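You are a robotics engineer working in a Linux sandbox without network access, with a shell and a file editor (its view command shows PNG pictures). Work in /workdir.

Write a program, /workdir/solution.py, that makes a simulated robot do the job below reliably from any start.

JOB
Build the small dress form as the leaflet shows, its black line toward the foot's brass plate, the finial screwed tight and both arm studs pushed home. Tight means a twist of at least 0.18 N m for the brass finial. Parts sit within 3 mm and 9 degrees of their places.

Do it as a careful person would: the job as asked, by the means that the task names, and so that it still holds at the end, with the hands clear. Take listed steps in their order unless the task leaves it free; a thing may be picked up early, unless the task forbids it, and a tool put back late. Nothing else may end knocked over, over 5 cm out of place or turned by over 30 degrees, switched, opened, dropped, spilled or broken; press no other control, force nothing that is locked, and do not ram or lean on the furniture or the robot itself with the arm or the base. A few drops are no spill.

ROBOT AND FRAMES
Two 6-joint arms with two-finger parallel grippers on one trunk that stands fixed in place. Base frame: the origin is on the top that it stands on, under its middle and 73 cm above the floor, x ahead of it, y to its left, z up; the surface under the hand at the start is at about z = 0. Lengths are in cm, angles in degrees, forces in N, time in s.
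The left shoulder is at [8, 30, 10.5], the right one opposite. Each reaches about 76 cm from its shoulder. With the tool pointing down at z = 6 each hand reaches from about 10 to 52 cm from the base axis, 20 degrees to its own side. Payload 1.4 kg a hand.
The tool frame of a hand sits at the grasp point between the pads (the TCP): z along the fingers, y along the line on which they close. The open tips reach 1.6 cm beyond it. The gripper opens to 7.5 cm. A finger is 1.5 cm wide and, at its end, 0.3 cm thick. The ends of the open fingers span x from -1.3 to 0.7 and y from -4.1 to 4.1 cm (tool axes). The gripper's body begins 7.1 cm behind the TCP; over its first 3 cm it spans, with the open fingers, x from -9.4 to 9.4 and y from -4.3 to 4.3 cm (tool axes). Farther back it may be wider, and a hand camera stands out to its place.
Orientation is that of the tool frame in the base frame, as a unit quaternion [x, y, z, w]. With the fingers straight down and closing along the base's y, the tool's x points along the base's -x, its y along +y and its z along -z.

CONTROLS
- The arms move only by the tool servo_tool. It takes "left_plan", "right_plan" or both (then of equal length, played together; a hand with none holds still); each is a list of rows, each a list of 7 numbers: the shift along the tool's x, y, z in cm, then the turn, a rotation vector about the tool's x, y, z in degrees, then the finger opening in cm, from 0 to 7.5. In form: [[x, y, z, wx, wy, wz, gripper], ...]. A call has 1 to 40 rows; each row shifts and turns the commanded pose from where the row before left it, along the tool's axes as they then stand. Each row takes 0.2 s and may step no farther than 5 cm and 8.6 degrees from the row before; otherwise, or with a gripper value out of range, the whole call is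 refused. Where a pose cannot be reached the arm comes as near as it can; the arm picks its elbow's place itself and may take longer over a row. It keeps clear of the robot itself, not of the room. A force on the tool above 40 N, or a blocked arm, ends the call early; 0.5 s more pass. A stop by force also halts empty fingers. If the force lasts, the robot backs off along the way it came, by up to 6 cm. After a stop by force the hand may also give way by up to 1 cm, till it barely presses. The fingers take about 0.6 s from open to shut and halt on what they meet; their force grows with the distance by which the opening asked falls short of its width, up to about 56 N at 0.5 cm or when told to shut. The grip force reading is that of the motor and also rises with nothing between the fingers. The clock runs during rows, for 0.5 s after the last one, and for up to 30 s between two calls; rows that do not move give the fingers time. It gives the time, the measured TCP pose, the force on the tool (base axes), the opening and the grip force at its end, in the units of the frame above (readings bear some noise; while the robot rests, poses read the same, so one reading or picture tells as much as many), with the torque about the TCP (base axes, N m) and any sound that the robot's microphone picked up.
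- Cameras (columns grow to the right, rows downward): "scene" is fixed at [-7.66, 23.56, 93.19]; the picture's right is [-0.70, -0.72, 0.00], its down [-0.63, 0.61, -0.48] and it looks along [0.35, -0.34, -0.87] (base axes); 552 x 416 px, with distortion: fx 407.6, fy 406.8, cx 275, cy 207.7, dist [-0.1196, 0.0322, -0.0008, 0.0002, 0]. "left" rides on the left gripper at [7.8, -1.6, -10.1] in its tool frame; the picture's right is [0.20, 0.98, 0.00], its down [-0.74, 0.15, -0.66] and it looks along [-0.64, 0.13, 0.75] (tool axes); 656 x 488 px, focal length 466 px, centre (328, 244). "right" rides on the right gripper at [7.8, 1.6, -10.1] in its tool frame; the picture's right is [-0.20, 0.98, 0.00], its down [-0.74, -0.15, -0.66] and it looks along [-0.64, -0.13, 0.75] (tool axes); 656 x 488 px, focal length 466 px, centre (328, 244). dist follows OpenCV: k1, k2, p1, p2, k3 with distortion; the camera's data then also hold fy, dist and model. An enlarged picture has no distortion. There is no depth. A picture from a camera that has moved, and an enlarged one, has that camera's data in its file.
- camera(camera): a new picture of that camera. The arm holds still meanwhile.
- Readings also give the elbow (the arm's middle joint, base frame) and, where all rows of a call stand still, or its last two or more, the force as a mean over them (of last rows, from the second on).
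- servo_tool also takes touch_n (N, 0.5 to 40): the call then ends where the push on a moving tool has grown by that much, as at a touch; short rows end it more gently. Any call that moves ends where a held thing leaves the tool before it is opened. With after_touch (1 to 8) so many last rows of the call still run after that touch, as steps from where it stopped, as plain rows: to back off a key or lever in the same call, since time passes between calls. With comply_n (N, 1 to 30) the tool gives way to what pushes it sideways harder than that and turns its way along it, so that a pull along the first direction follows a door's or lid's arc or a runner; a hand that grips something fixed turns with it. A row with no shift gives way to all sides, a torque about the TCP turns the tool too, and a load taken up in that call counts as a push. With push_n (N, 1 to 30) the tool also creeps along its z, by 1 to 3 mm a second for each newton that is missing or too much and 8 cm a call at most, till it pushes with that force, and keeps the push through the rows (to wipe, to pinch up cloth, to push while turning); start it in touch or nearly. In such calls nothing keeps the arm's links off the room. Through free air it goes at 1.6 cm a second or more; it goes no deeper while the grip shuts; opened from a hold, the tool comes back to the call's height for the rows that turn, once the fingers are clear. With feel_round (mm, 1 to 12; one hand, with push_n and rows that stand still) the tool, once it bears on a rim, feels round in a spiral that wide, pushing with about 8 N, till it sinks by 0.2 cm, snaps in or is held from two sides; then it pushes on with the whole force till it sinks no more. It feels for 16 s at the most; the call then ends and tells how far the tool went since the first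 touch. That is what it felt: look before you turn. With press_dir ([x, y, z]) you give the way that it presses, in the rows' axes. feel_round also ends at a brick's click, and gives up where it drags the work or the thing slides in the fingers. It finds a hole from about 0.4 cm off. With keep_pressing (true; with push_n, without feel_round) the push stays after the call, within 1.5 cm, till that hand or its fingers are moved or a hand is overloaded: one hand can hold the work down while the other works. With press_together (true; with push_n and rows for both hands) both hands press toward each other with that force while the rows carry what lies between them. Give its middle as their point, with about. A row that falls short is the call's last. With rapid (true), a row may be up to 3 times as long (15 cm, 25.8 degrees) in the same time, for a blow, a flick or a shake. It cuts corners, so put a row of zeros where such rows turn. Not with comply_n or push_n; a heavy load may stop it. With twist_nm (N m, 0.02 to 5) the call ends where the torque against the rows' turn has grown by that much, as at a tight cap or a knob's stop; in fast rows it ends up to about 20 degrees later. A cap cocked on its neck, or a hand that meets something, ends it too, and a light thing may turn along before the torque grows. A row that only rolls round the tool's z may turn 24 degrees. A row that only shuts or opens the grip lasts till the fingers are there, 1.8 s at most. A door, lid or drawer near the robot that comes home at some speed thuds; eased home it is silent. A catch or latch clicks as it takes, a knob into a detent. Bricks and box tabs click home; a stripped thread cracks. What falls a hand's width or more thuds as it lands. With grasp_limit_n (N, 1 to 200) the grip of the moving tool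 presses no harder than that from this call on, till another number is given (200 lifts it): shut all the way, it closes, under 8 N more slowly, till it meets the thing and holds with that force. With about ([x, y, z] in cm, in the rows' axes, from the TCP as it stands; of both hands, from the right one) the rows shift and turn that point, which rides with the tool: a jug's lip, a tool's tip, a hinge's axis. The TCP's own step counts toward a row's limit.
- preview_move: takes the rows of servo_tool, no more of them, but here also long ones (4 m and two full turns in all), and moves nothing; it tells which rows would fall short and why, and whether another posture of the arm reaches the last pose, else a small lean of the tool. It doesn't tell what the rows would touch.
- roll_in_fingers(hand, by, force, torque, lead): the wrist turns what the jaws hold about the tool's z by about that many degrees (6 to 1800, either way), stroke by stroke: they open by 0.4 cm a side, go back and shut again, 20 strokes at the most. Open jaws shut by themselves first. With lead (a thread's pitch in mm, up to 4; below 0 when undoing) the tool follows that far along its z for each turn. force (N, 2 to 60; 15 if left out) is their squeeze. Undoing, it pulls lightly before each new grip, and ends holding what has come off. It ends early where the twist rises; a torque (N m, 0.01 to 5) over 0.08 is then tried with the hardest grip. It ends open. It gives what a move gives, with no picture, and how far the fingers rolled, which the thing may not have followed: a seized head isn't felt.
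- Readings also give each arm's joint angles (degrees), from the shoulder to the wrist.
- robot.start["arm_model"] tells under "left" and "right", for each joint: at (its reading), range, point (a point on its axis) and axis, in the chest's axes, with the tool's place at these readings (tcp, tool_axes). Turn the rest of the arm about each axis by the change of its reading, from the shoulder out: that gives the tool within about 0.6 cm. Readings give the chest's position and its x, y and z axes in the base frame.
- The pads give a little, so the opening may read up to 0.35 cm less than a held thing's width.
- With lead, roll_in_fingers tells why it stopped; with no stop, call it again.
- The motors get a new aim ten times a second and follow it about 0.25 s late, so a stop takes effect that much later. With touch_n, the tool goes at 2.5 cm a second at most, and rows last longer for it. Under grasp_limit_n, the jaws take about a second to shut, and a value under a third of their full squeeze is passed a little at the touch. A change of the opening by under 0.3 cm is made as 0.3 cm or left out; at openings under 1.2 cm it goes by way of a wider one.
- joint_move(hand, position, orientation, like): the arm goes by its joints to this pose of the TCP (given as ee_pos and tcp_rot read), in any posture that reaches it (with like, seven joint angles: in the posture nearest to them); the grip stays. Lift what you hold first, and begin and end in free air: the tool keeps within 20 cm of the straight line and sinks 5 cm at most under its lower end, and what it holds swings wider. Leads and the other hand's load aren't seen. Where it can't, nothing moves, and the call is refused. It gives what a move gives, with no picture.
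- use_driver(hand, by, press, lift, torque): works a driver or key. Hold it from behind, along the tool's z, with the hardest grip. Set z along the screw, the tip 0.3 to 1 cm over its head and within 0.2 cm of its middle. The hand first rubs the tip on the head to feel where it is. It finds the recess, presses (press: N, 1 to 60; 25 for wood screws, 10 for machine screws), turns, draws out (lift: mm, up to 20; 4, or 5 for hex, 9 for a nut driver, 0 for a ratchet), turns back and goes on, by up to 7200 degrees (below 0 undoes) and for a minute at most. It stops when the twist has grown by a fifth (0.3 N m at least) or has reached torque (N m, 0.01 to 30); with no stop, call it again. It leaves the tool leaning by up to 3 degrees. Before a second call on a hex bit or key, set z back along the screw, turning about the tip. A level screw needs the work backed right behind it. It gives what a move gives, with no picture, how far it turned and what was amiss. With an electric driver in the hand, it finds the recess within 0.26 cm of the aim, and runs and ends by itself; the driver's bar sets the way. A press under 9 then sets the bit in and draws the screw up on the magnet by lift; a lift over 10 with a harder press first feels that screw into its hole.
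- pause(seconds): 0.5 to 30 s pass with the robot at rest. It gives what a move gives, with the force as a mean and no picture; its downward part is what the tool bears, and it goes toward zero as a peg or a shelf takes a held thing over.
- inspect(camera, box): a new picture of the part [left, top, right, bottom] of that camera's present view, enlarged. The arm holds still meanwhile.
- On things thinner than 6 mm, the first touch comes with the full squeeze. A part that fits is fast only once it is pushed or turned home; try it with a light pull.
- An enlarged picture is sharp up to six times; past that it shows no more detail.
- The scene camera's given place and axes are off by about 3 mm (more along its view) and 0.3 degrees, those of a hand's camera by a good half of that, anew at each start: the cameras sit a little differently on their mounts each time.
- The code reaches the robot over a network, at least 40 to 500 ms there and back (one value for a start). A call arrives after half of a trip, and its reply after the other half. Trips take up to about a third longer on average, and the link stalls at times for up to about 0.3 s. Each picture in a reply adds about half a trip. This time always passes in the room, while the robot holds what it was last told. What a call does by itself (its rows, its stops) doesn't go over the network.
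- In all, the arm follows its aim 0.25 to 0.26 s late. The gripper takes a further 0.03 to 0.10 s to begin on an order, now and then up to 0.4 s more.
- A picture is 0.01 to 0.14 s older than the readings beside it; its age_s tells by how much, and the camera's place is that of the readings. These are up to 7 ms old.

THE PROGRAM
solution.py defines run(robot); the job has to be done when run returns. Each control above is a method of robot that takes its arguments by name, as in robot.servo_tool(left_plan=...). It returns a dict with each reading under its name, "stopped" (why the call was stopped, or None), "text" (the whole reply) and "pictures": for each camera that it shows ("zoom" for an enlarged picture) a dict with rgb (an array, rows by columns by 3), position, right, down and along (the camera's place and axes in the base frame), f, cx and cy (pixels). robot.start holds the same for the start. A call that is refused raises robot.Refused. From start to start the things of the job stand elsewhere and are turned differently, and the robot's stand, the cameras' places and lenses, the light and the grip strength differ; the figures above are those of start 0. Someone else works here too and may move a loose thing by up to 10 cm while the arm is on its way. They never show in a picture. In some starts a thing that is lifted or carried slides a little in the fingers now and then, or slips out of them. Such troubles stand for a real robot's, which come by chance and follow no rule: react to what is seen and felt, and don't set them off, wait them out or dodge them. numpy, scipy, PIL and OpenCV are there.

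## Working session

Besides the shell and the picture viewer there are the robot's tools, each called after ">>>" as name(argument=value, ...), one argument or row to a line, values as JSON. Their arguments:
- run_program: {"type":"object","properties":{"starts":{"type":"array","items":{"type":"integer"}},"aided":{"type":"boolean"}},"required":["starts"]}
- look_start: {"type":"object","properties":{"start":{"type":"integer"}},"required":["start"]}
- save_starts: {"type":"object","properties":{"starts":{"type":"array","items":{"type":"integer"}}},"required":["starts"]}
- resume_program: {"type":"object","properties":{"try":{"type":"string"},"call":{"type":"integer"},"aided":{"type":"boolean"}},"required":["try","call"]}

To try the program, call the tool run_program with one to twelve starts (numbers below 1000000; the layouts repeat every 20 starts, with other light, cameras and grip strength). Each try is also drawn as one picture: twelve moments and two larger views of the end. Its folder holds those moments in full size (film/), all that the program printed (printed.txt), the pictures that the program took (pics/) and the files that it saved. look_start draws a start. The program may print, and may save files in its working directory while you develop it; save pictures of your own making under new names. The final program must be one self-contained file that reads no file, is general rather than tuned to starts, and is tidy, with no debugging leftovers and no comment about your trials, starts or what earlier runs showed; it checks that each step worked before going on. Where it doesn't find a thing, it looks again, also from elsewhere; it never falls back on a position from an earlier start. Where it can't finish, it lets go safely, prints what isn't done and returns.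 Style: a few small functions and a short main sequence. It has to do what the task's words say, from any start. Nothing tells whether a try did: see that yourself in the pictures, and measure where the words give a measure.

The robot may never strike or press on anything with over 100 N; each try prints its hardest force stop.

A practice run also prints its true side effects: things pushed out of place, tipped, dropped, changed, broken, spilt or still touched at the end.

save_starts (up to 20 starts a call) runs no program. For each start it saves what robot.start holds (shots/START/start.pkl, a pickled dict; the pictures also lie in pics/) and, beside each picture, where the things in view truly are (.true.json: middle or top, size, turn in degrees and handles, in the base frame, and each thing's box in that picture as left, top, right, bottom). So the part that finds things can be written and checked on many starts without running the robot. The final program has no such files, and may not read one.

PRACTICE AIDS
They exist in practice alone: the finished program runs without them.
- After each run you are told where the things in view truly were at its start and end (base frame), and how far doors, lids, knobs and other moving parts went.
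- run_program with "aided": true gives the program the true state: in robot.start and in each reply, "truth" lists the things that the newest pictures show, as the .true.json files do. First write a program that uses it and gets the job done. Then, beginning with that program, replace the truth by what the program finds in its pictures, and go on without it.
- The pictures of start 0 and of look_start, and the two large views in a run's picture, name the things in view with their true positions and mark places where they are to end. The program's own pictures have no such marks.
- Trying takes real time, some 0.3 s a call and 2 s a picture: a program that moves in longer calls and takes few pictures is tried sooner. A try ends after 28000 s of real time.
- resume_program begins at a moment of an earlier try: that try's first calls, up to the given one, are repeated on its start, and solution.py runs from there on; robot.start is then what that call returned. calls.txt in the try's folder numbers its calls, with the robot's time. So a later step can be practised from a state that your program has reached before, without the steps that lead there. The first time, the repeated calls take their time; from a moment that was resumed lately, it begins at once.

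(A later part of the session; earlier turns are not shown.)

>>> run_program(
  starts=[52,53,54,55,56,57,58,59,68,69,71,63],
  aided=true,
)

```text
start 52: the program ran to its end; ended at 3196 s after 2553 calls; force stops 0; side effects: none; picture: runs/047_start52/film.png
truly, at the start (base frame, cm): black foot middle [35.2, 14.7, 1.7], turned 12.0 degrees; column middle [34.4, -7.4, 13.5], turned -125.0 degrees; turned stem middle [43.7, -8.8, 1.9], turned -120.0 degrees; hem plate middle [26.9, 35.9, 0.4], turned -135.0 degrees; hip section middle [46.5, 49.8, 1.8], turned -153.0 degrees; waist section middle [60.0, -18.9, 1.6], turned -76.0 degrees; rib section middle [40.7, 29.9, 1.0], turned 76.0 degrees; bust section middle [9.7, 45.8, 1.3], turned -166.0 degrees; shoulder section middle [23.3, 47.7, 1.7], turned -140.0 degrees; neck section middle [30.4, -16.9, 0.9], turned -128.0 degrees; neck plate middle [16.8, 2.2, 0.4], turned -129.0 degrees; arm stud middle [29.9, -2.0, 4.0], turned 55.0 degrees; arm stud middle [27.8, -5.1, 4.0], turned 55.0 degrees; brass finial middle [19.9, -16.9, 1.4], turned -141.0 degrees; parts holder middle [32.0, -5.7, 2.5], turned -125.0 degrees; dress form leaflet middle [64.1, 15.3, 13.3], turned -89.0 degrees
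truly, at the end (base frame, cm): black foot middle [19.9, 2.4, 1.7], turned 83.0 degrees; turned stem middle [19.9, 2.4, 5.7], turned -126.0 degrees; hem plate middle [19.9, 2.4, 8.0], turned 83.0 degrees; hip section middle [19.7, 2.4, 10.1], turned 83.0 degrees; waist section middle [19.9, 2.4, 13.5], turned 84.0 degrees; rib section middle [20.1, 2.4, 16.1], turned 83.0 degrees; bust section middle [20.3, 2.3, 18.4], turned 83.0 degrees; shoulder section middle [20.1, 2.4, 21.4], turned 84.0 degrees; neck section middle [20.0, 2.4, 24.0], turned -121.0 degrees; neck plate middle [20.0, 2.4, 25.2], turned -114.0 degrees; arm stud middle [20.4, 6.2, 21.0], turned 173.0 degrees; arm stud middle [19.5, -1.4, 21.0], turned -7.0 degrees; brass finial middle [19.9, 2.4, 27.0], turned 93.0 degrees
TROUBLE 1 729 1036.40 the bust is not where it was < thread fetch find_line locate
found again bust [ 9.89 44.74  0.  ] 0.00
TROUBLE 2 968 1352.70 the bust does not slide down to its seat < thread seat_load lower
TROUBLE 3 1300 1780.90 the neck plate is not where it was < thread join line_up both_views triangulate
The dress form is built.

start 53: the program ran to its end; ended at 2997 s after 2204 calls; force stops 0; side effects: none; picture: runs/047_start53/film.png
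truly, at the start (base frame, cm): black foot middle [22.0, -1.8, 1.7], turned -77.0 degrees; column middle [32.9, -24.1, 13.5], turned -94.0 degrees; turned stem middle [55.0, -36.2, 1.9], turned 54.0 degrees; hem plate middle [13.9, 15.0, 0.4], turned -7.0 degrees; hip section middle [37.8, 31.8, 1.8], turned -140.0 degrees; waist section middle [28.7, -44.8, 1.6], turned -148.0 degrees; rib section middle [46.2, -16.6, 1.0], turned -110.0 degrees; bust section middle [18.3, 33.0, 1.3], turned 156.0 degrees; shoulder section middle [38.4, -0.1, 1.7], turned -45.0 degrees; neck section middle [15.0, -15.4, 0.9], turned 69.0 degrees; neck plate middle [42.2, -34.5, 0.4], turned 83.0 degrees; arm stud middle [26.0, -25.5, 4.0], turned 86.0 degrees; brass finial middle [43.2, -27.8, 1.4], turned 24.0 degrees; parts holder middle [29.9, -23.9, 2.5], turned -94.0 degrees; dress form leaflet middle [61.8, 7.6, 13.3], turned -90.0 degrees
truly, at the end (base frame, cm): black foot middle [25.7, 2.3, 1.7], turned -98.0 degrees; turned stem middle [25.8, 2.2, 5.7], turned 104.0 degrees; hem plate middle [25.7, 2.2, 8.0], turned 83.0 degrees; hip section middle [25.9, 2.2, 10.1], turned -97.0 degrees; waist section middle [25.8, 2.2, 13.5], turned -99.0 degrees; rib section middle [25.5, 2.3, 16.1], turned -98.0 degrees; bust section middle [25.3, 2.3, 18.4], turned -98.0 degrees; shoulder section middle [25.5, 2.3, 21.4], turned -98.0 degrees; neck section middle [25.8, 2.2, 24.0], turned 89.0 degrees; neck plate middle [25.8, 2.2, 25.2], turned 88.0 degrees; arm stud middle [26.2, 6.0, 21.0], turned -9.0 degrees; arm stud middle [25.1, -1.5, 21.0], turned 177.0 degrees; brass finial middle [25.7, 2.2, 27.0], turned -91.0 degrees; parts holder middle [30.6, -24.0, 2.5], turned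 -97.0 degrees
The dress form is built.

start 54: the program ran to its end; ended at 2755 s after 1921 calls; force stops 0; side effects: fm arm0 is still touched; picture: runs/047_start54/film.png
truly, at the start (base frame, cm): black foot middle [32.8, -5.3, 1.7], turned -88.0 degrees; column middle [40.1, -20.5, 13.5], turned -87.0 degrees; turned stem middle [49.6, -46.1, 1.9], turned 169.0 degrees; hem plate middle [46.1, 1.4, 0.4], turned -75.0 degrees; hip section middle [18.1, 7.8, 1.8], turned 143.0 degrees; waist section middle [30.9, -35.7, 1.6], turned -107.0 degrees; rib section middle [14.1, 20.9, 1.0], turned -47.0 degrees; bust section middle [15.1, -11.1, 1.3], turned -165.0 degrees; shoulder section middle [38.0, 24.2, 1.7], turned 112.0 degrees; neck section middle [50.6, -40.1, 0.9], turned -14.0 degrees; neck plate middle [21.8, -20.7, 0.4], turned 22.0 degrees; arm stud middle [33.2, -19.0, 4.0], turned 93.0 degrees; arm stud middle [33.4, -22.7, 4.0], turned 93.0 degrees; brass finial middle [21.2, -33.9, 1.4], turned 95.0 degrees; parts holder middle [37.1, -20.7, 2.5], turned -87.0 degrees; dress form leaflet middle [63.6, -1.2, 13.3], turned -90.0 degrees
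truly, at the end (base frame, cm): black foot middle [30.0, 1.5, 1.7], turned -103.0 degrees; turned stem middle [30.1, 1.5, 5.7], turned -162.0 degrees; hem plate middle [30.2, 1.5, 8.0], turned -102.0 degrees; hip section middle [30.4, 1.4, 10.1], turned -102.0 degrees; waist section middle [30.4, 1.5, 13.5], turned -103.0 degrees; rib section middle [30.3, 1.5, 16.1], turned -102.0 degrees; bust section middle [30.1, 1.5, 18.4], turned -102.0 degrees; shoulder section middle [30.5, 1.4, 21.4], turned -102.0 degrees; neck section middle [30.7, 1.4, 24.0], turned 85.0 degrees; neck plate middle [30.8, 1.4, 25.2], turned 59.0 degrees; arm stud middle [32.2, -41.6, 39.2], turned 142.0 degrees; arm stud middle [29.7, -2.4, 21.0], turned -13.0 degrees; brass finial middle [30.8, 1.3, 27.0], turned -45.0 degrees; parts holder middle [37.5, -20.9, 2.5], turned -90.0 degrees
line rib True -1 -0.00
line rib False -1 0.65
TROUBLE 1 1852 2653.50 the right arm cannot go that way < fit_stud start_stud fetch bring set_down go play
TROUBLE 2 1870 2681.50 the right arm cannot reach along that line < fit_stud start_stud sight_hole go course
TROUBLE 3 1884 2704.70 the right arm cannot reach along that line < fit_stud start_stud sight_hole go course
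   ! right 2723.20 ['the right forearm leant on something, up to 20 N', 'stopped in row 21 (right hand): the arm was blocked (forearm on something outside); the commande
TROUBLE 4 1897 2723.20 right arm: stopped in row 21 (right hand): the arm was blocked (forearm on something outside); the commanded pose is now the measured one < fit_stud start_stud travel play
   ! right 2729.00 ['the right forearm leant on something, up to 5 N']
TROUBLE 5 1904 2729.00 the right arm cannot reach along that line < recover come_clear go course
TROUBLE 6 1911 2734.60 the right arm cannot reach along that line < recover come_clear go course
Stopped: the right arm cannot reach along that line. Not done: push stud 2 home, leave the holder at its place, stand the form upright.

start 55: the program ran to its end; ended at 1941 s after 1747 calls; force stops 0; side effects: fm arm1 is still touched; picture: runs/047_start55/film.png
truly, at the start (base frame, cm): black foot middle [21.0, -6.6, 1.7], turned -151.0 degrees; column middle [37.9, -24.6, 13.5], turned -86.0 degrees; turned stem middle [26.9, 12.9, 1.9], turned -149.0 degrees; hem plate middle [13.6, 13.2, 0.4], turned -117.0 degrees; hip section middle [45.9, 23.2, 1.8], turned -112.0 degrees; waist section middle [22.4, -35.4, 1.6], turned -77.0 degrees; rib section middle [48.0, -3.3, 1.0], turned 73.0 degrees; bust section middle [23.1, 36.6, 1.3], turned 62.0 degrees; shoulder section middle [39.5, 13.4, 1.7], turned -4.0 degrees; neck section middle [39.2, 4.2, 0.9], turned -74.0 degrees; neck plate middle [47.9, -21.2, 0.4], turned -15.0 degrees; arm stud middle [30.9, -23.2, 4.0], turned 94.0 degrees; brass finial middle [33.7, -5.0, 1.4], turned -60.0 degrees; parts holder middle [34.9, -24.8, 2.5], turned -86.0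 degrees; dress form leaflet middle [63.5, -3.8, 13.3], turned -90.0 degrees
truly, at the end (base frame, cm): black foot middle [16.8, -0.1, 1.7], turned -93.0 degrees; hip section middle [17.1, -0.1, 10.1], turned -94.0 degrees; waist section middle [16.9, -0.1, 13.5], turned -94.0 degrees; rib section middle [16.7, -0.1, 16.1], turned -93.0 degrees; bust section middle [16.5, 0.0, 18.4], turned -95.0 degrees; shoulder section middle [16.7, -0.1, 21.4], turned -95.0 degrees; neck section middle [16.9, -0.1, 24.0], turned -67.0 degrees; neck plate middle [16.9, -0.1, 25.2], turned -108.0 degrees; arm stud middle [31.4, -23.4, 4.0], turned 116.0 degrees; arm stud middle [30.1, -41.6, 41.3], turned -26.0 degrees; brass finial middle [16.9, -0.1, 27.0], turned -165.0 degrees; parts holder middle [35.3, -25.1, 2.5], turned -87.0 degrees
TROUBLE 1 1691 1880.40 the right arm cannot go that way < fit_stud start_stud fetch bring set_down travel travel travel play
TROUBLE 2 1705 1901.80 the right arm cannot reach along that line < fit_stud start_stud sight_hole go course
   ! right 1918.90 ['stopped in row 36 (right hand): the arm was blocked (hand on something outside); the commanded pose is now the measured one']
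TROUBLE 3 1718 1918.90 right arm: stopped in row 36 (right hand): the arm was blocked (hand on something outside); the commanded pose is now the measured one < fit_stud start_stud travel play
TROUBLE 4 1725 1922.30 the right arm cannot reach along that line < recover come_clear go course
TROUBLE 5 1732 1925.70 the right arm cannot reach along that line < recover come_clear go course
TROUBLE 6 1739 1929.10 the right arm cannot reach along that line < recover come_clear go course
Stopped: the right arm cannot reach along that line. Not done: push stud 1 home, push stud 2 home, leave the holder at its place, stand the form upright.

start 56: the program ran to its end; ended at 2679 s after 2233 calls; force stops 0; side effects: fm cap is still touched; fm arm0 is still touched; picture: runs/047_start56/film.png
truly, at the start (base frame, cm): black foot middle [32.1, -12.8, 1.7], turned 92.0 degrees; column middle [37.0, -38.7, 13.6], turned -86.0 degrees; turned stem middle [35.1, -65.3, 1.9], turned 125.0 degrees; hem plate middle [21.3, -40.7, 0.4], turned 121.0 degrees; hip section middle [15.4, -17.7, 1.8], turned 163.0 degrees; waist section middle [5.4, -51.2, 1.6], turned 141.0 degrees; rib section middle [37.8, -26.1, 1.0], turned -126.0 degrees; bust section middle [22.9, 12.9, 1.3], turned 145.0 degrees; shoulder section middle [38.2, 1.0, 1.7], turned 60.0 degrees; neck section middle [35.6, -52.0, 0.9], turned -48.0 degrees; neck plate middle [41.7, -48.8, 0.4], turned 62.0 degrees; arm stud middle [30.2, -37.9, 4.0], turned 95.0 degrees; brass finial middle [43.9, -38.6, 1.4], turned 120.0 degrees; parts holder middle [34.1, -39.5, 2.5], turned -86.0 degrees
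truly, at the end (base frame, cm): black foot middle [18.0, -1.1, 5.1], turned 90.0 degrees; shoulder section middle [9.1, 6.5, 21.0], turned 88.0 degrees; neck plate middle [7.2, 7.9, 23.9], turned -107.0 degrees; arm stud middle [20.5, 14.5, 23.5], turned -158.0 degrees; arm stud middle [9.0, 2.9, 22.2], turned -32.0 degrees; brass finial middle [6.4, 8.6, 25.4], turned 146.0 degrees
gone rib [ 0.01  0.01 -0.  ]
found again rib [ 46.87 -30.67   0.  ] 0.00
line hip False -1 0.71
TROUBLE 1 1105 1541.90 the neck plate is not where it was < thread join line_up both_views triangulate
   ! right 1592.60 ['heard: thud', 'stopped in row 27 (right hand): the held thing left the tool; the commanded pose is now the measured one']
TROUBLE 2 1156 1592.60 right arm: stopped in row 27 (right hand): the held thing left the tool; the commanded pose is now the measured one < thread join travel play
found again neck plate [16.55 13.76  0.  ] 0.00
TROUBLE 3 2172 2635.20 the right arm cannot go that way < fit_stud start_stud fetch bring set_down travel travel travel play
   ! right 2652.80 ['the right forearm leant on something, up to 18 N', 'stopped in row 22 (right hand): the arm was blocked (forearm on the other arm); the commanded po
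TROUBLE 4 2185 2652.80 right arm: stopped in row 22 (right hand): the arm was blocked (forearm on the other arm); the commanded pose is now the measured one < fit_stud start_stud travel play
TROUBLE 5 2196 2658.90 the right arm cannot reach along that line < recover come_clear go course
TROUBLE 6 2207 2664.90 the right arm cannot reach along that line < recover come_clear go course
TROUBLE 7 2218 2671.00 the right arm cannot reach along that line < recover come_clear go course
TROUBLE 8 2229 2677.20 the right arm cannot reach along that line < recover come_clear go course

start 57: the program ran to its end; ended at 2305 s after 1968 calls; force stops 0; side effects: fm arm0 is still touched; picture: runs/047_start57/film.png
truly, at the start (base frame, cm): black foot middle [37.9, -5.8, 1.7], turned -106.0 degrees; column middle [36.4, -27.3, 13.5], turned -108.0 degrees; turned stem middle [46.9, -22.8, 1.9], turned -77.0 degrees; hem plate middle [16.8, -8.0, 0.4], turned -35.0 degrees; hip section middle [51.8, 36.3, 1.8], turned 86.0 degrees; waist section middle [41.3, -42.5, 1.6], turned -106.0 degrees; rib section middle [27.5, 13.6, 1.0], turned -175.0 degrees; bust section middle [14.5, 14.9, 1.3], turned -129.0 degrees; shoulder section middle [39.4, 22.4, 1.7], turned -74.0 degrees; neck section middle [48.5, -45.7, 0.9], turned 139.0 degrees; neck plate middle [22.0, -46.9, 0.4], turned 80.0 degrees; arm stud middle [29.4, -27.1, 4.0], turned 72.0 degrees; brass finial middle [50.2, -11.6, 1.4], turned -29.0 degrees; parts holder middle [33.6, -26.4, 2.5], turned -108.0 degrees; dress form leaflet middle [63.7, -5.1, 13.3], turned -90.0 degrees
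truly, at the end (base frame, cm): black foot middle [27.5, -2.0, 1.7], turned -122.0 degrees; turned stem middle [27.4, -2.0, 5.7], turned -31.0 degrees; hem plate middle [27.4, -1.8, 8.0], turned -121.0 degrees; hip section middle [27.5, -1.8, 10.2], turned -122.0 degrees; waist section middle [27.4, -1.5, 13.6], turned -123.0 degrees; rib section middle [27.1, -1.3, 16.1], turned -123.0 degrees; bust section middle [26.9, -1.1, 18.4], turned -124.0 degrees; shoulder section middle [27.1, -1.1, 21.4], turned -124.0 degrees; neck section middle [27.2, -1.1, 24.0], turned 144.0 degrees; neck plate middle [27.2, -1.0, 25.2], turned 79.0 degrees; arm stud middle [31.1, -41.4, 40.7], turned 160.0 degrees; arm stud middle [25.1, -4.3, 21.1], turned -36.0 degrees; brass finial middle [27.1, -1.0, 27.0], turned -146.0 degrees; parts holder middle [33.5, -26.3, 2.5], turned -110.0 degrees
TROUBLE 1 1902 2221.20 the right arm cannot go that way < fit_stud start_stud fetch bring set_down travel travel travel play
TROUBLE 2 1914 2241.00 the right arm cannot reach along that line < fit_stud start_stud sight_hole go course
TROUBLE 3 1922 2244.40 no free way for the right arm < fit_stud start_stud travel route
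   ! right 2259.30 ['the right forearm leant on something, up to 38 N', 'stopped in row 40 (right hand): the arm was blocked (forearm on something outside); the commande
TROUBLE 4 1933 2259.30 right arm: stopped in row 40 (right hand): the arm was blocked (forearm on something outside); the commanded pose is now the measured one < fit_stud start_stud travel play
   ! right 2278.40 ['the right forearm leant on something, up to 15 N']
   ! left 2284.40 ['the right forearm leant on something, up to 10 N']
TROUBLE 5 1949 2284.40 the right arm cannot reach along that line < fit_stud start_stud sight_hole go course
   ! right 2286.70 ['the right forearm leant on something, up to 11 N']
TROUBLE 6 1956 2286.70 the right arm cannot reach along that line < recover come_clear go course
Stopped: the right arm cannot reach along that line. Not done: push stud 2 home, leave the holder at its place, stand the form upright.
   ! left 2295.80 ['the right forearm leant on something, up to 6 N']
   ! right 2304.40 ['the right forearm leant on something, up to 7 N']

start 58: the program ran to its end; ended at 945 s after 697 calls; force stops 0; side effects: none; picture: runs/047_start58/film.png
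truly, at the start (base frame, cm): black foot middle [18.3, -7.7, 1.7], turned -122.0 degrees; column middle [44.5, -15.5, 13.5], turned -63.0 degrees; turned stem middle [32.3, 0.3, 1.9], turned 105.0 degrees; hem plate middle [26.6, 14.1, 0.4], turned -95.0 degrees; hip section middle [43.2, 33.4, 1.8], turned 95.0 degrees; waist section middle [17.1, -25.9, 1.6], turned -27.0 degrees; rib section middle [45.0, 2.3, 1.0], turned -45.0 degrees; bust section middle [28.7, 33.8, 1.3], turned -20.0 degrees; shoulder section middle [44.9, 20.1, 1.7], turned 58.0 degrees; neck section middle [38.0, -48.6, 0.9], turned -133.0 degrees; neck plate middle [36.5, -35.6, 0.4], turned -23.0 degrees; arm stud middle [37.5, -16.9, 4.0], turned 117.0 degrees; arm stud middle [39.2, -20.2, 4.0], turned 117.0 degrees; brass finial middle [59.1, -37.7, 1.4], turned 146.0 degrees; parts holder middle [41.8, -16.8, 2.5], turned -63.0 degrees; dress form leaflet middle [63.2, 0.7, 13.3], turned -91.0 degrees
truly, at the end (base frame, cm): black foot middle [18.1, -2.1, 1.7], turned -78.0 degrees; column middle [15.5, -12.1, 1.9], turned -153.0 degrees; turned stem middle [29.5, 1.6, 1.9], turned 115.0 degrees; hem plate middle [26.6, 14.1, 0.4], turned -95.0 degrees; waist section middle [17.0, -26.0, 1.6], turned -27.0 degrees; rib section middle [45.0, 2.3, 1.0], turned -45.0 degrees; bust section middle [28.7, 33.8, 1.3], turned -20.0 degrees; shoulder section middle [44.9, 20.1, 1.7], turned 58.0 degrees; neck section middle [38.0, -48.6, 0.9], turned -133.0 degrees; neck plate middle [36.5, -35.6, 0.4], turned -23.0 degrees; arm stud middle [38.0, -17.2, 4.0], turned 174.0 degrees; arm stud middle [39.6, -20.6, 4.0], turned 111.0 degrees; brass finial middle [59.1, -37.7, 1.4],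 turned 146.0 degrees
TROUBLE 1 313 472.40 the column is not where it was < thread join line_up triangulate
found again foot [18.19 -1.99  0.  ] 0.00
TROUBLE 2 383 560.00 the column is not where it was < thread join line_up triangulate
found again foot [18.19 -1.99  0.  ] 0.00
TROUBLE 3 456 645.70 the column is not where it was < thread join line_up triangulate
found again foot [18.19 -1.99  0.  ] 0.00
TROUBLE 4 526 734.00 the column is not where it was < thread join line_up triangulate
found again foot [18.19 -1.99  0.  ] 0.00
TROUBLE 5 600 824.10 the column is not where it was < thread join line_up triangulate
found again foot [18.19 -1.99  0.  ] 0.00
TROUBLE 6 670 912.60 the column is not where it was < thread join line_up triangulate
Stopped: the column is not where it was. Not done: thread the stem, thread the hem plate, thread the hip, thread the waist, thread the rib, thread the bust, thread the shoulder, thread the neck, thread the neck plate, start the finial, tighten the finial, push stud 1 home, push stud 2 home, leave the holder at its place, stand the form upright.

start 59: the program ran to its end; ended at 2943 s after 2490 calls; force stops 0; side effects: none; picture: runs/047_start59/film.png
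truly, at the start (base frame, cm): black foot middle [39.7, 1.6, 1.7], turned 109.0 degrees; column middle [36.9, -23.4, 13.5], turned -69.0 degrees; turned stem middle [31.8, -49.2, 1.9], turned 171.0 degrees; hem plate middle [18.6, -14.0, 0.4], turned 102.0 degrees; hip section middle [49.1, 29.9, 1.8], turned -163.0 degrees; waist section middle [55.9, -44.0, 1.6], turned 175.0 degrees; rib section middle [15.5, 19.7, 1.0], turned -15.0 degrees; bust section middle [32.4, 22.6, 1.3], turned 163.0 degrees; shoulder section middle [43.5, 16.7, 1.7], turned -106.0 degrees; neck section middle [26.0, -4.6, 0.9], turned 107.0 degrees; neck plate middle [46.4, -26.4, 0.4], turned 65.0 degrees; arm stud middle [29.9, -24.2, 4.0], turned 111.0 degrees; brass finial middle [45.8, -11.0, 1.4], turned -31.0 degrees; parts holder middle [34.1, -24.5, 2.5], turned -69.0 degrees; dress form leaflet middle [63.7, -7.8, 13.3], turned -90.0 degrees
truly, at the end (base frame, cm): black foot middle [29.0, 4.8, 1.7], turned 104.0 degrees; hip section middle [28.8, 4.8, 10.1], turned 103.0 degrees; waist section middle [29.0, 4.8, 13.5], turned 102.0 degrees; rib section middle [29.2, 4.9, 16.1], turned 102.0 degrees; bust section middle [29.4, 4.9, 18.4], turned 102.0 degrees; shoulder section middle [29.2, 4.9, 21.4], turned 102.0 degrees; neck plate middle [29.0, 4.8, 25.2], turned 54.0 degrees; arm stud middle [28.2, 8.6, 21.0], turned 2.0 degrees; brass finial middle [29.0, 4.8, 27.0], turned -165.0 degrees; parts holder middle [34.5, -25.0, 2.5], turned -69.0 degrees
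The dress form is built.

start 68: the program ran to its end; ended at 2441 s after 2032 calls; force stops 0; side effects: none; picture: runs/047_start68/film.png
truly, at the start (base frame, cm): black foot middle [33.1, -7.3, 1.7], turned -172.0 degrees; column middle [44.6, -33.4, 13.5], turned -107.0 degrees; turned stem middle [55.2, -42.0, 1.9], turned -67.0 degrees; hem plate middle [47.8, 21.7, 0.4], turned -115.0 degrees; hip section middle [35.3, 27.5, 1.8], turned 89.0 degrees; waist section middle [22.8, -49.6, 1.6], turned 20.0 degrees; rib section middle [16.5, -4.2, 1.0], turned 124.0 degrees; bust section middle [13.9, 17.3, 1.3], turned -91.0 degrees; shoulder section middle [32.4, 14.9, 1.7], turned 107.0 degrees; neck section middle [39.1, -20.1, 0.9], turned -27.0 degrees; neck plate middle [44.5, -52.2, 0.4], turned -15.0 degrees; arm stud middle [38.6, -29.6, 4.0], turned 73.0 degrees; arm stud middle [37.5, -33.2, 4.0], turned 73.0 degrees; brass finial middle [64.6, -39.9, 1.4], turned -178.0 degrees; parts holder middle [41.7, -32.5, 2.5], turned -107.0 degrees; dress form leaflet middle [63.6, -12.7, 13.3], turned -91.0 degrees
truly, at the end (base frame, cm): black foot middle [28.6, -1.3, 1.7], turned 103.0 degrees; hem plate middle [28.7, -1.3, 8.0], turned 99.0 degrees; hip section middle [28.5, -1.3, 10.2], turned 102.0 degrees; waist section middle [28.6, -1.3, 13.6], turned 99.0 degrees; rib section middle [28.8, -1.2, 16.2], turned 99.0 degrees; bust section middle [29.1, -1.2, 18.5], turned 99.0 degrees; shoulder section middle [28.8, -1.3, 21.4], turned 100.0 degrees; neck section middle [28.7, -1.3, 24.0], turned -52.0 degrees; neck plate middle [28.7, -1.3, 25.2], turned 24.0 degrees; arm stud middle [27.9, 2.5, 21.1], turned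 -169.0 degrees; arm stud middle [29.3, -5.0, 21.0], turned 10.0 degrees; brass finial middle [28.7, -1.3, 27.0], turned -163.0 degrees; parts holder middle [42.5, -32.6, 2.5], turned -108.0 degrees
TROUBLE 1 1795 2204.70 the right arm cannot go that way < fit_stud start_stud fetch bring set_down travel travel travel play
The dress form is built.

start 69: the simulator could not run this start; take another

start 71: the program crashed; ended at 168 s after 57 calls; force stops 0; side effects: none; picture: runs/047_start71/film.png
truly, at the start (base frame, cm): black foot middle [36.5, 17.0, 1.7], turned -89.0 degrees; column middle [47.1, -5.1, 13.5], turned -98.0 degrees; hem plate middle [22.4, 17.3, 0.4], turned 108.0 degrees; hip section middle [49.2, 52.7, 1.8], turned -162.0 degrees; waist section middle [48.0, -21.8, 1.6], turned 171.0 degrees; rib section middle [19.9, 35.6, 1.0], turned 61.0 degrees; bust section middle [33.9, 40.2, 1.3], turned -23.0 degrees; shoulder section middle [46.1, 41.7, 1.7], turned 97.0 degrees; neck plate middle [25.9, -3.4, 0.4], turned -57.0 degrees; arm stud middle [40.6, -2.2, 4.0], turned 82.0 degrees; brass finial middle [23.7, 6.9, 1.4], turned -129.0 degrees; dress form leaflet middle [62.6, 19.4, 13.3], turned -90.0 degrees; parts holder middle [44.1, -4.6, 2.5], turned -98.0 degrees
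truly, at the end (base frame, cm): black foot middle [36.5, 17.0, 1.7], turned -89.0 degrees; column middle [47.1, -5.1, 13.5], turned -98.0 degrees; turned stem middle [26.7, -25.4, 1.9], turned -101.0 degrees; hem plate middle [22.4, 17.3, 0.4], turned 108.0 degrees; hip section middle [49.2, 52.7, 1.8], turned -162.0 degrees; waist section middle [48.0, -21.8, 1.6], turned 171.0 degrees; rib section middle [19.9, 35.6, 1.0], turned 61.0 degrees; bust section middle [33.9, 40.2, 1.3], turned -23.0 degrees; shoulder section middle [46.1, 41.7, 1.7], turned 97.0 degrees; neck section middle [23.5, -13.2, 0.9], turned 89.0 degrees; brass finial middle [23.7, 6.9, 1.4], turned -129.0 degrees
Traceback (most recent call last):
  File "solution.py", line 2597, in run
    persist(cell, *step)
    ~~~~~~~^^^^^^^^^^^^^
  File "solution.py", line 2560, in persist
    return step(cell, *names)
  File "solution.py", line 1258, in survey
    calibrate(arm)
    ~~~~~~~~~^^^^^
  File "solution.py", line 1134, in calibrate
    counts = in_frame(arm, tools, things, steep=0.5).sum(1)
             ~~~~~~~~^^^^^^^^^^^^^^^^^^^^^^^^^^^^^^^
  File "solution.py", line 1123, in in_frame
    x, y, z = np.moveaxis(apply(inv(cameras), points), -1, 0)
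                          ~~~~~^^^^^^^^^^^^^^^^^^^^^^
  File "solution.py", line 61, in apply
    return np.asarray(points, float) @ np.swapaxes(frames[..., :3, :3], -1, -2) + frames[..., None, :3, 3]
           ~~~~~~~~~~~~~~~~~~~~~~~~~~^~~~~~~~~~~~~~~~~~~~~~~~~~~~~~~~~~~~~~~~~~
ValueError: matmul: Input operand 1 has a mismatch in its core dimension 0, with gufunc signature (n?,k),(k,m?)->(n?,m?) (size 3 is different from 0)

start 63: the program ran to its end; ended at 3287 s after 3061 calls; force stops 0; side effects: none; picture: runs/047_start63/film.png
truly, at the start (base frame, cm): black foot middle [36.0, 11.1, 1.7], turned -177.0 degrees; column middle [46.7, -5.7, 13.5], turned -88.0 degrees; turned stem middle [10.0, -1.5, 1.9], turned 114.0 degrees; hem plate middle [15.6, 21.6, 0.4], turned -102.0 degrees; hip section middle [27.5, 43.6, 1.8], turned 77.0 degrees; waist section middle [40.1, -20.1, 1.6], turned -34.0 degrees; rib section middle [41.7, 26.4, 1.0], turned 43.0 degrees; bust section middle [13.0, 43.5, 1.3], turned -98.0 degrees; shoulder section middle [42.4, 50.9, 1.7], turned -34.0 degrees; neck section middle [46.1, 11.9, 0.9], turned 178.0 degrees; neck plate middle [15.9, 3.2, 0.4], turned -87.0 degrees; arm stud middle [39.8, -4.1, 4.0], turned 92.0 degrees; brass finial middle [34.0, -3.7, 1.4], turned 16.0 degrees; dress form leaflet middle [62.5, 21.1, 13.3], turned -94.0 degrees; parts holder middle [43.7, -5.8, 2.5], turned -88.0 degrees
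truly, at the end (base frame, cm): black foot middle [22.0, 3.7, 1.7], turned 108.0 degrees; turned stem middle [21.9, 3.8, 5.7], turned 59.0 degrees; hem plate middle [21.9, 3.9, 8.0], turned -70.0 degrees; hip section middle [21.7, 3.9, 10.2], turned 108.0 degrees; waist section middle [21.8, 4.0, 13.6], turned 106.0 degrees; rib section middle [22.0, 4.2, 16.2], turned 107.0 degrees; bust section middle [22.2, 4.3, 18.5], turned 107.0 degrees; shoulder section middle [21.9, 4.3, 21.5], turned 107.0 degrees; neck section middle [21.8, 4.4, 24.0], turned 173.0 degrees; neck plate middle [21.8, 4.5, 25.2], turned -52.0 degrees; arm stud middle [40.4, -4.7, 4.0], turned 113.0 degrees; arm stud middle [24.8, -9.4, 1.4], turned 61.0 degrees; brass finial middle [21.7, 4.5, 27.0], turned 25.0 degrees
TROUBLE 1 119 244.40 the neck plate is not where it was < place_foot bring take close_on locate
found again neck plate [7.13 3.25 0.  ] 0.00
TROUBLE 2 1920 2222.20 the stud 1 is not where it was < fit_stud start_stud caught line_up both_views triangulate
TROUBLE 3 1974 2277.80 the stud 1 is not where it was < fit_stud start_stud caught line_up both_views triangulate
TROUBLE 4 2018 2325.80 the stud 1 is not where it was < fit_stud start_stud caught line_up both_views triangulate
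TROUBLE 5 2356 2635.70 stud 1 does not go into its hole < fit_stud start_stud
TROUBLE 6 2696 2948.10 stud 1 does not go into its hole < fit_stud start_stud
TROUBLE 7 3036 3261.40 stud 1 does not go into its hole < fit_stud start_stud
Stopped: stud 1 does not go into its hole. Not done: push stud 1 home, push stud 2 home, leave the holder at its place, stand the form upright.
```

```bash
cd /workdir; ls; wc -l src/*.py; ls runs | tail -15
```

```text
pics
runs
shots
solution.py
src
start0
tools
v
   366 src/arm.py
    95 src/calib.py
    94 src/dv.py
   111 src/e0.py
   159 src/find.py
   330 src/hand.py
   180 src/job.py
   128 src/kin.py
   255 src/main.py
   232 src/plan.py
   173 src/see.py
   158 src/shapes.py
   301 src/stud.py
   154 src/survey.py
    73 src/world.py
     0 src/x0.py
    20 src/x1.py
    24 src/x10.py
    12 src/x11.py
    13 src/x12.py
     6 src/x13.py
    12 src/x14.py
    12 src/x15.py
    12 src/x16.py
    14 src/x17.py
    14 src/x18.py
     5 src/x19.py
     9 src/x2.py
    15 src/x20.py
    23 src/x21.py
    26 src/x22.py
    37 src/x3.py
    19 src/x4.py
    14 src/x5.py
    27 src/x6.py
    31 src/x7.py
    33 src/x8.py
    16 src/x9.py
  3203 total
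046_start47
046_start49
046_start50
046_start51
047_start52
047_start53
047_start54
047_start55
047_start56
047_start57
047_start58
047_start59
047_start63
047_start68
047_start71
```

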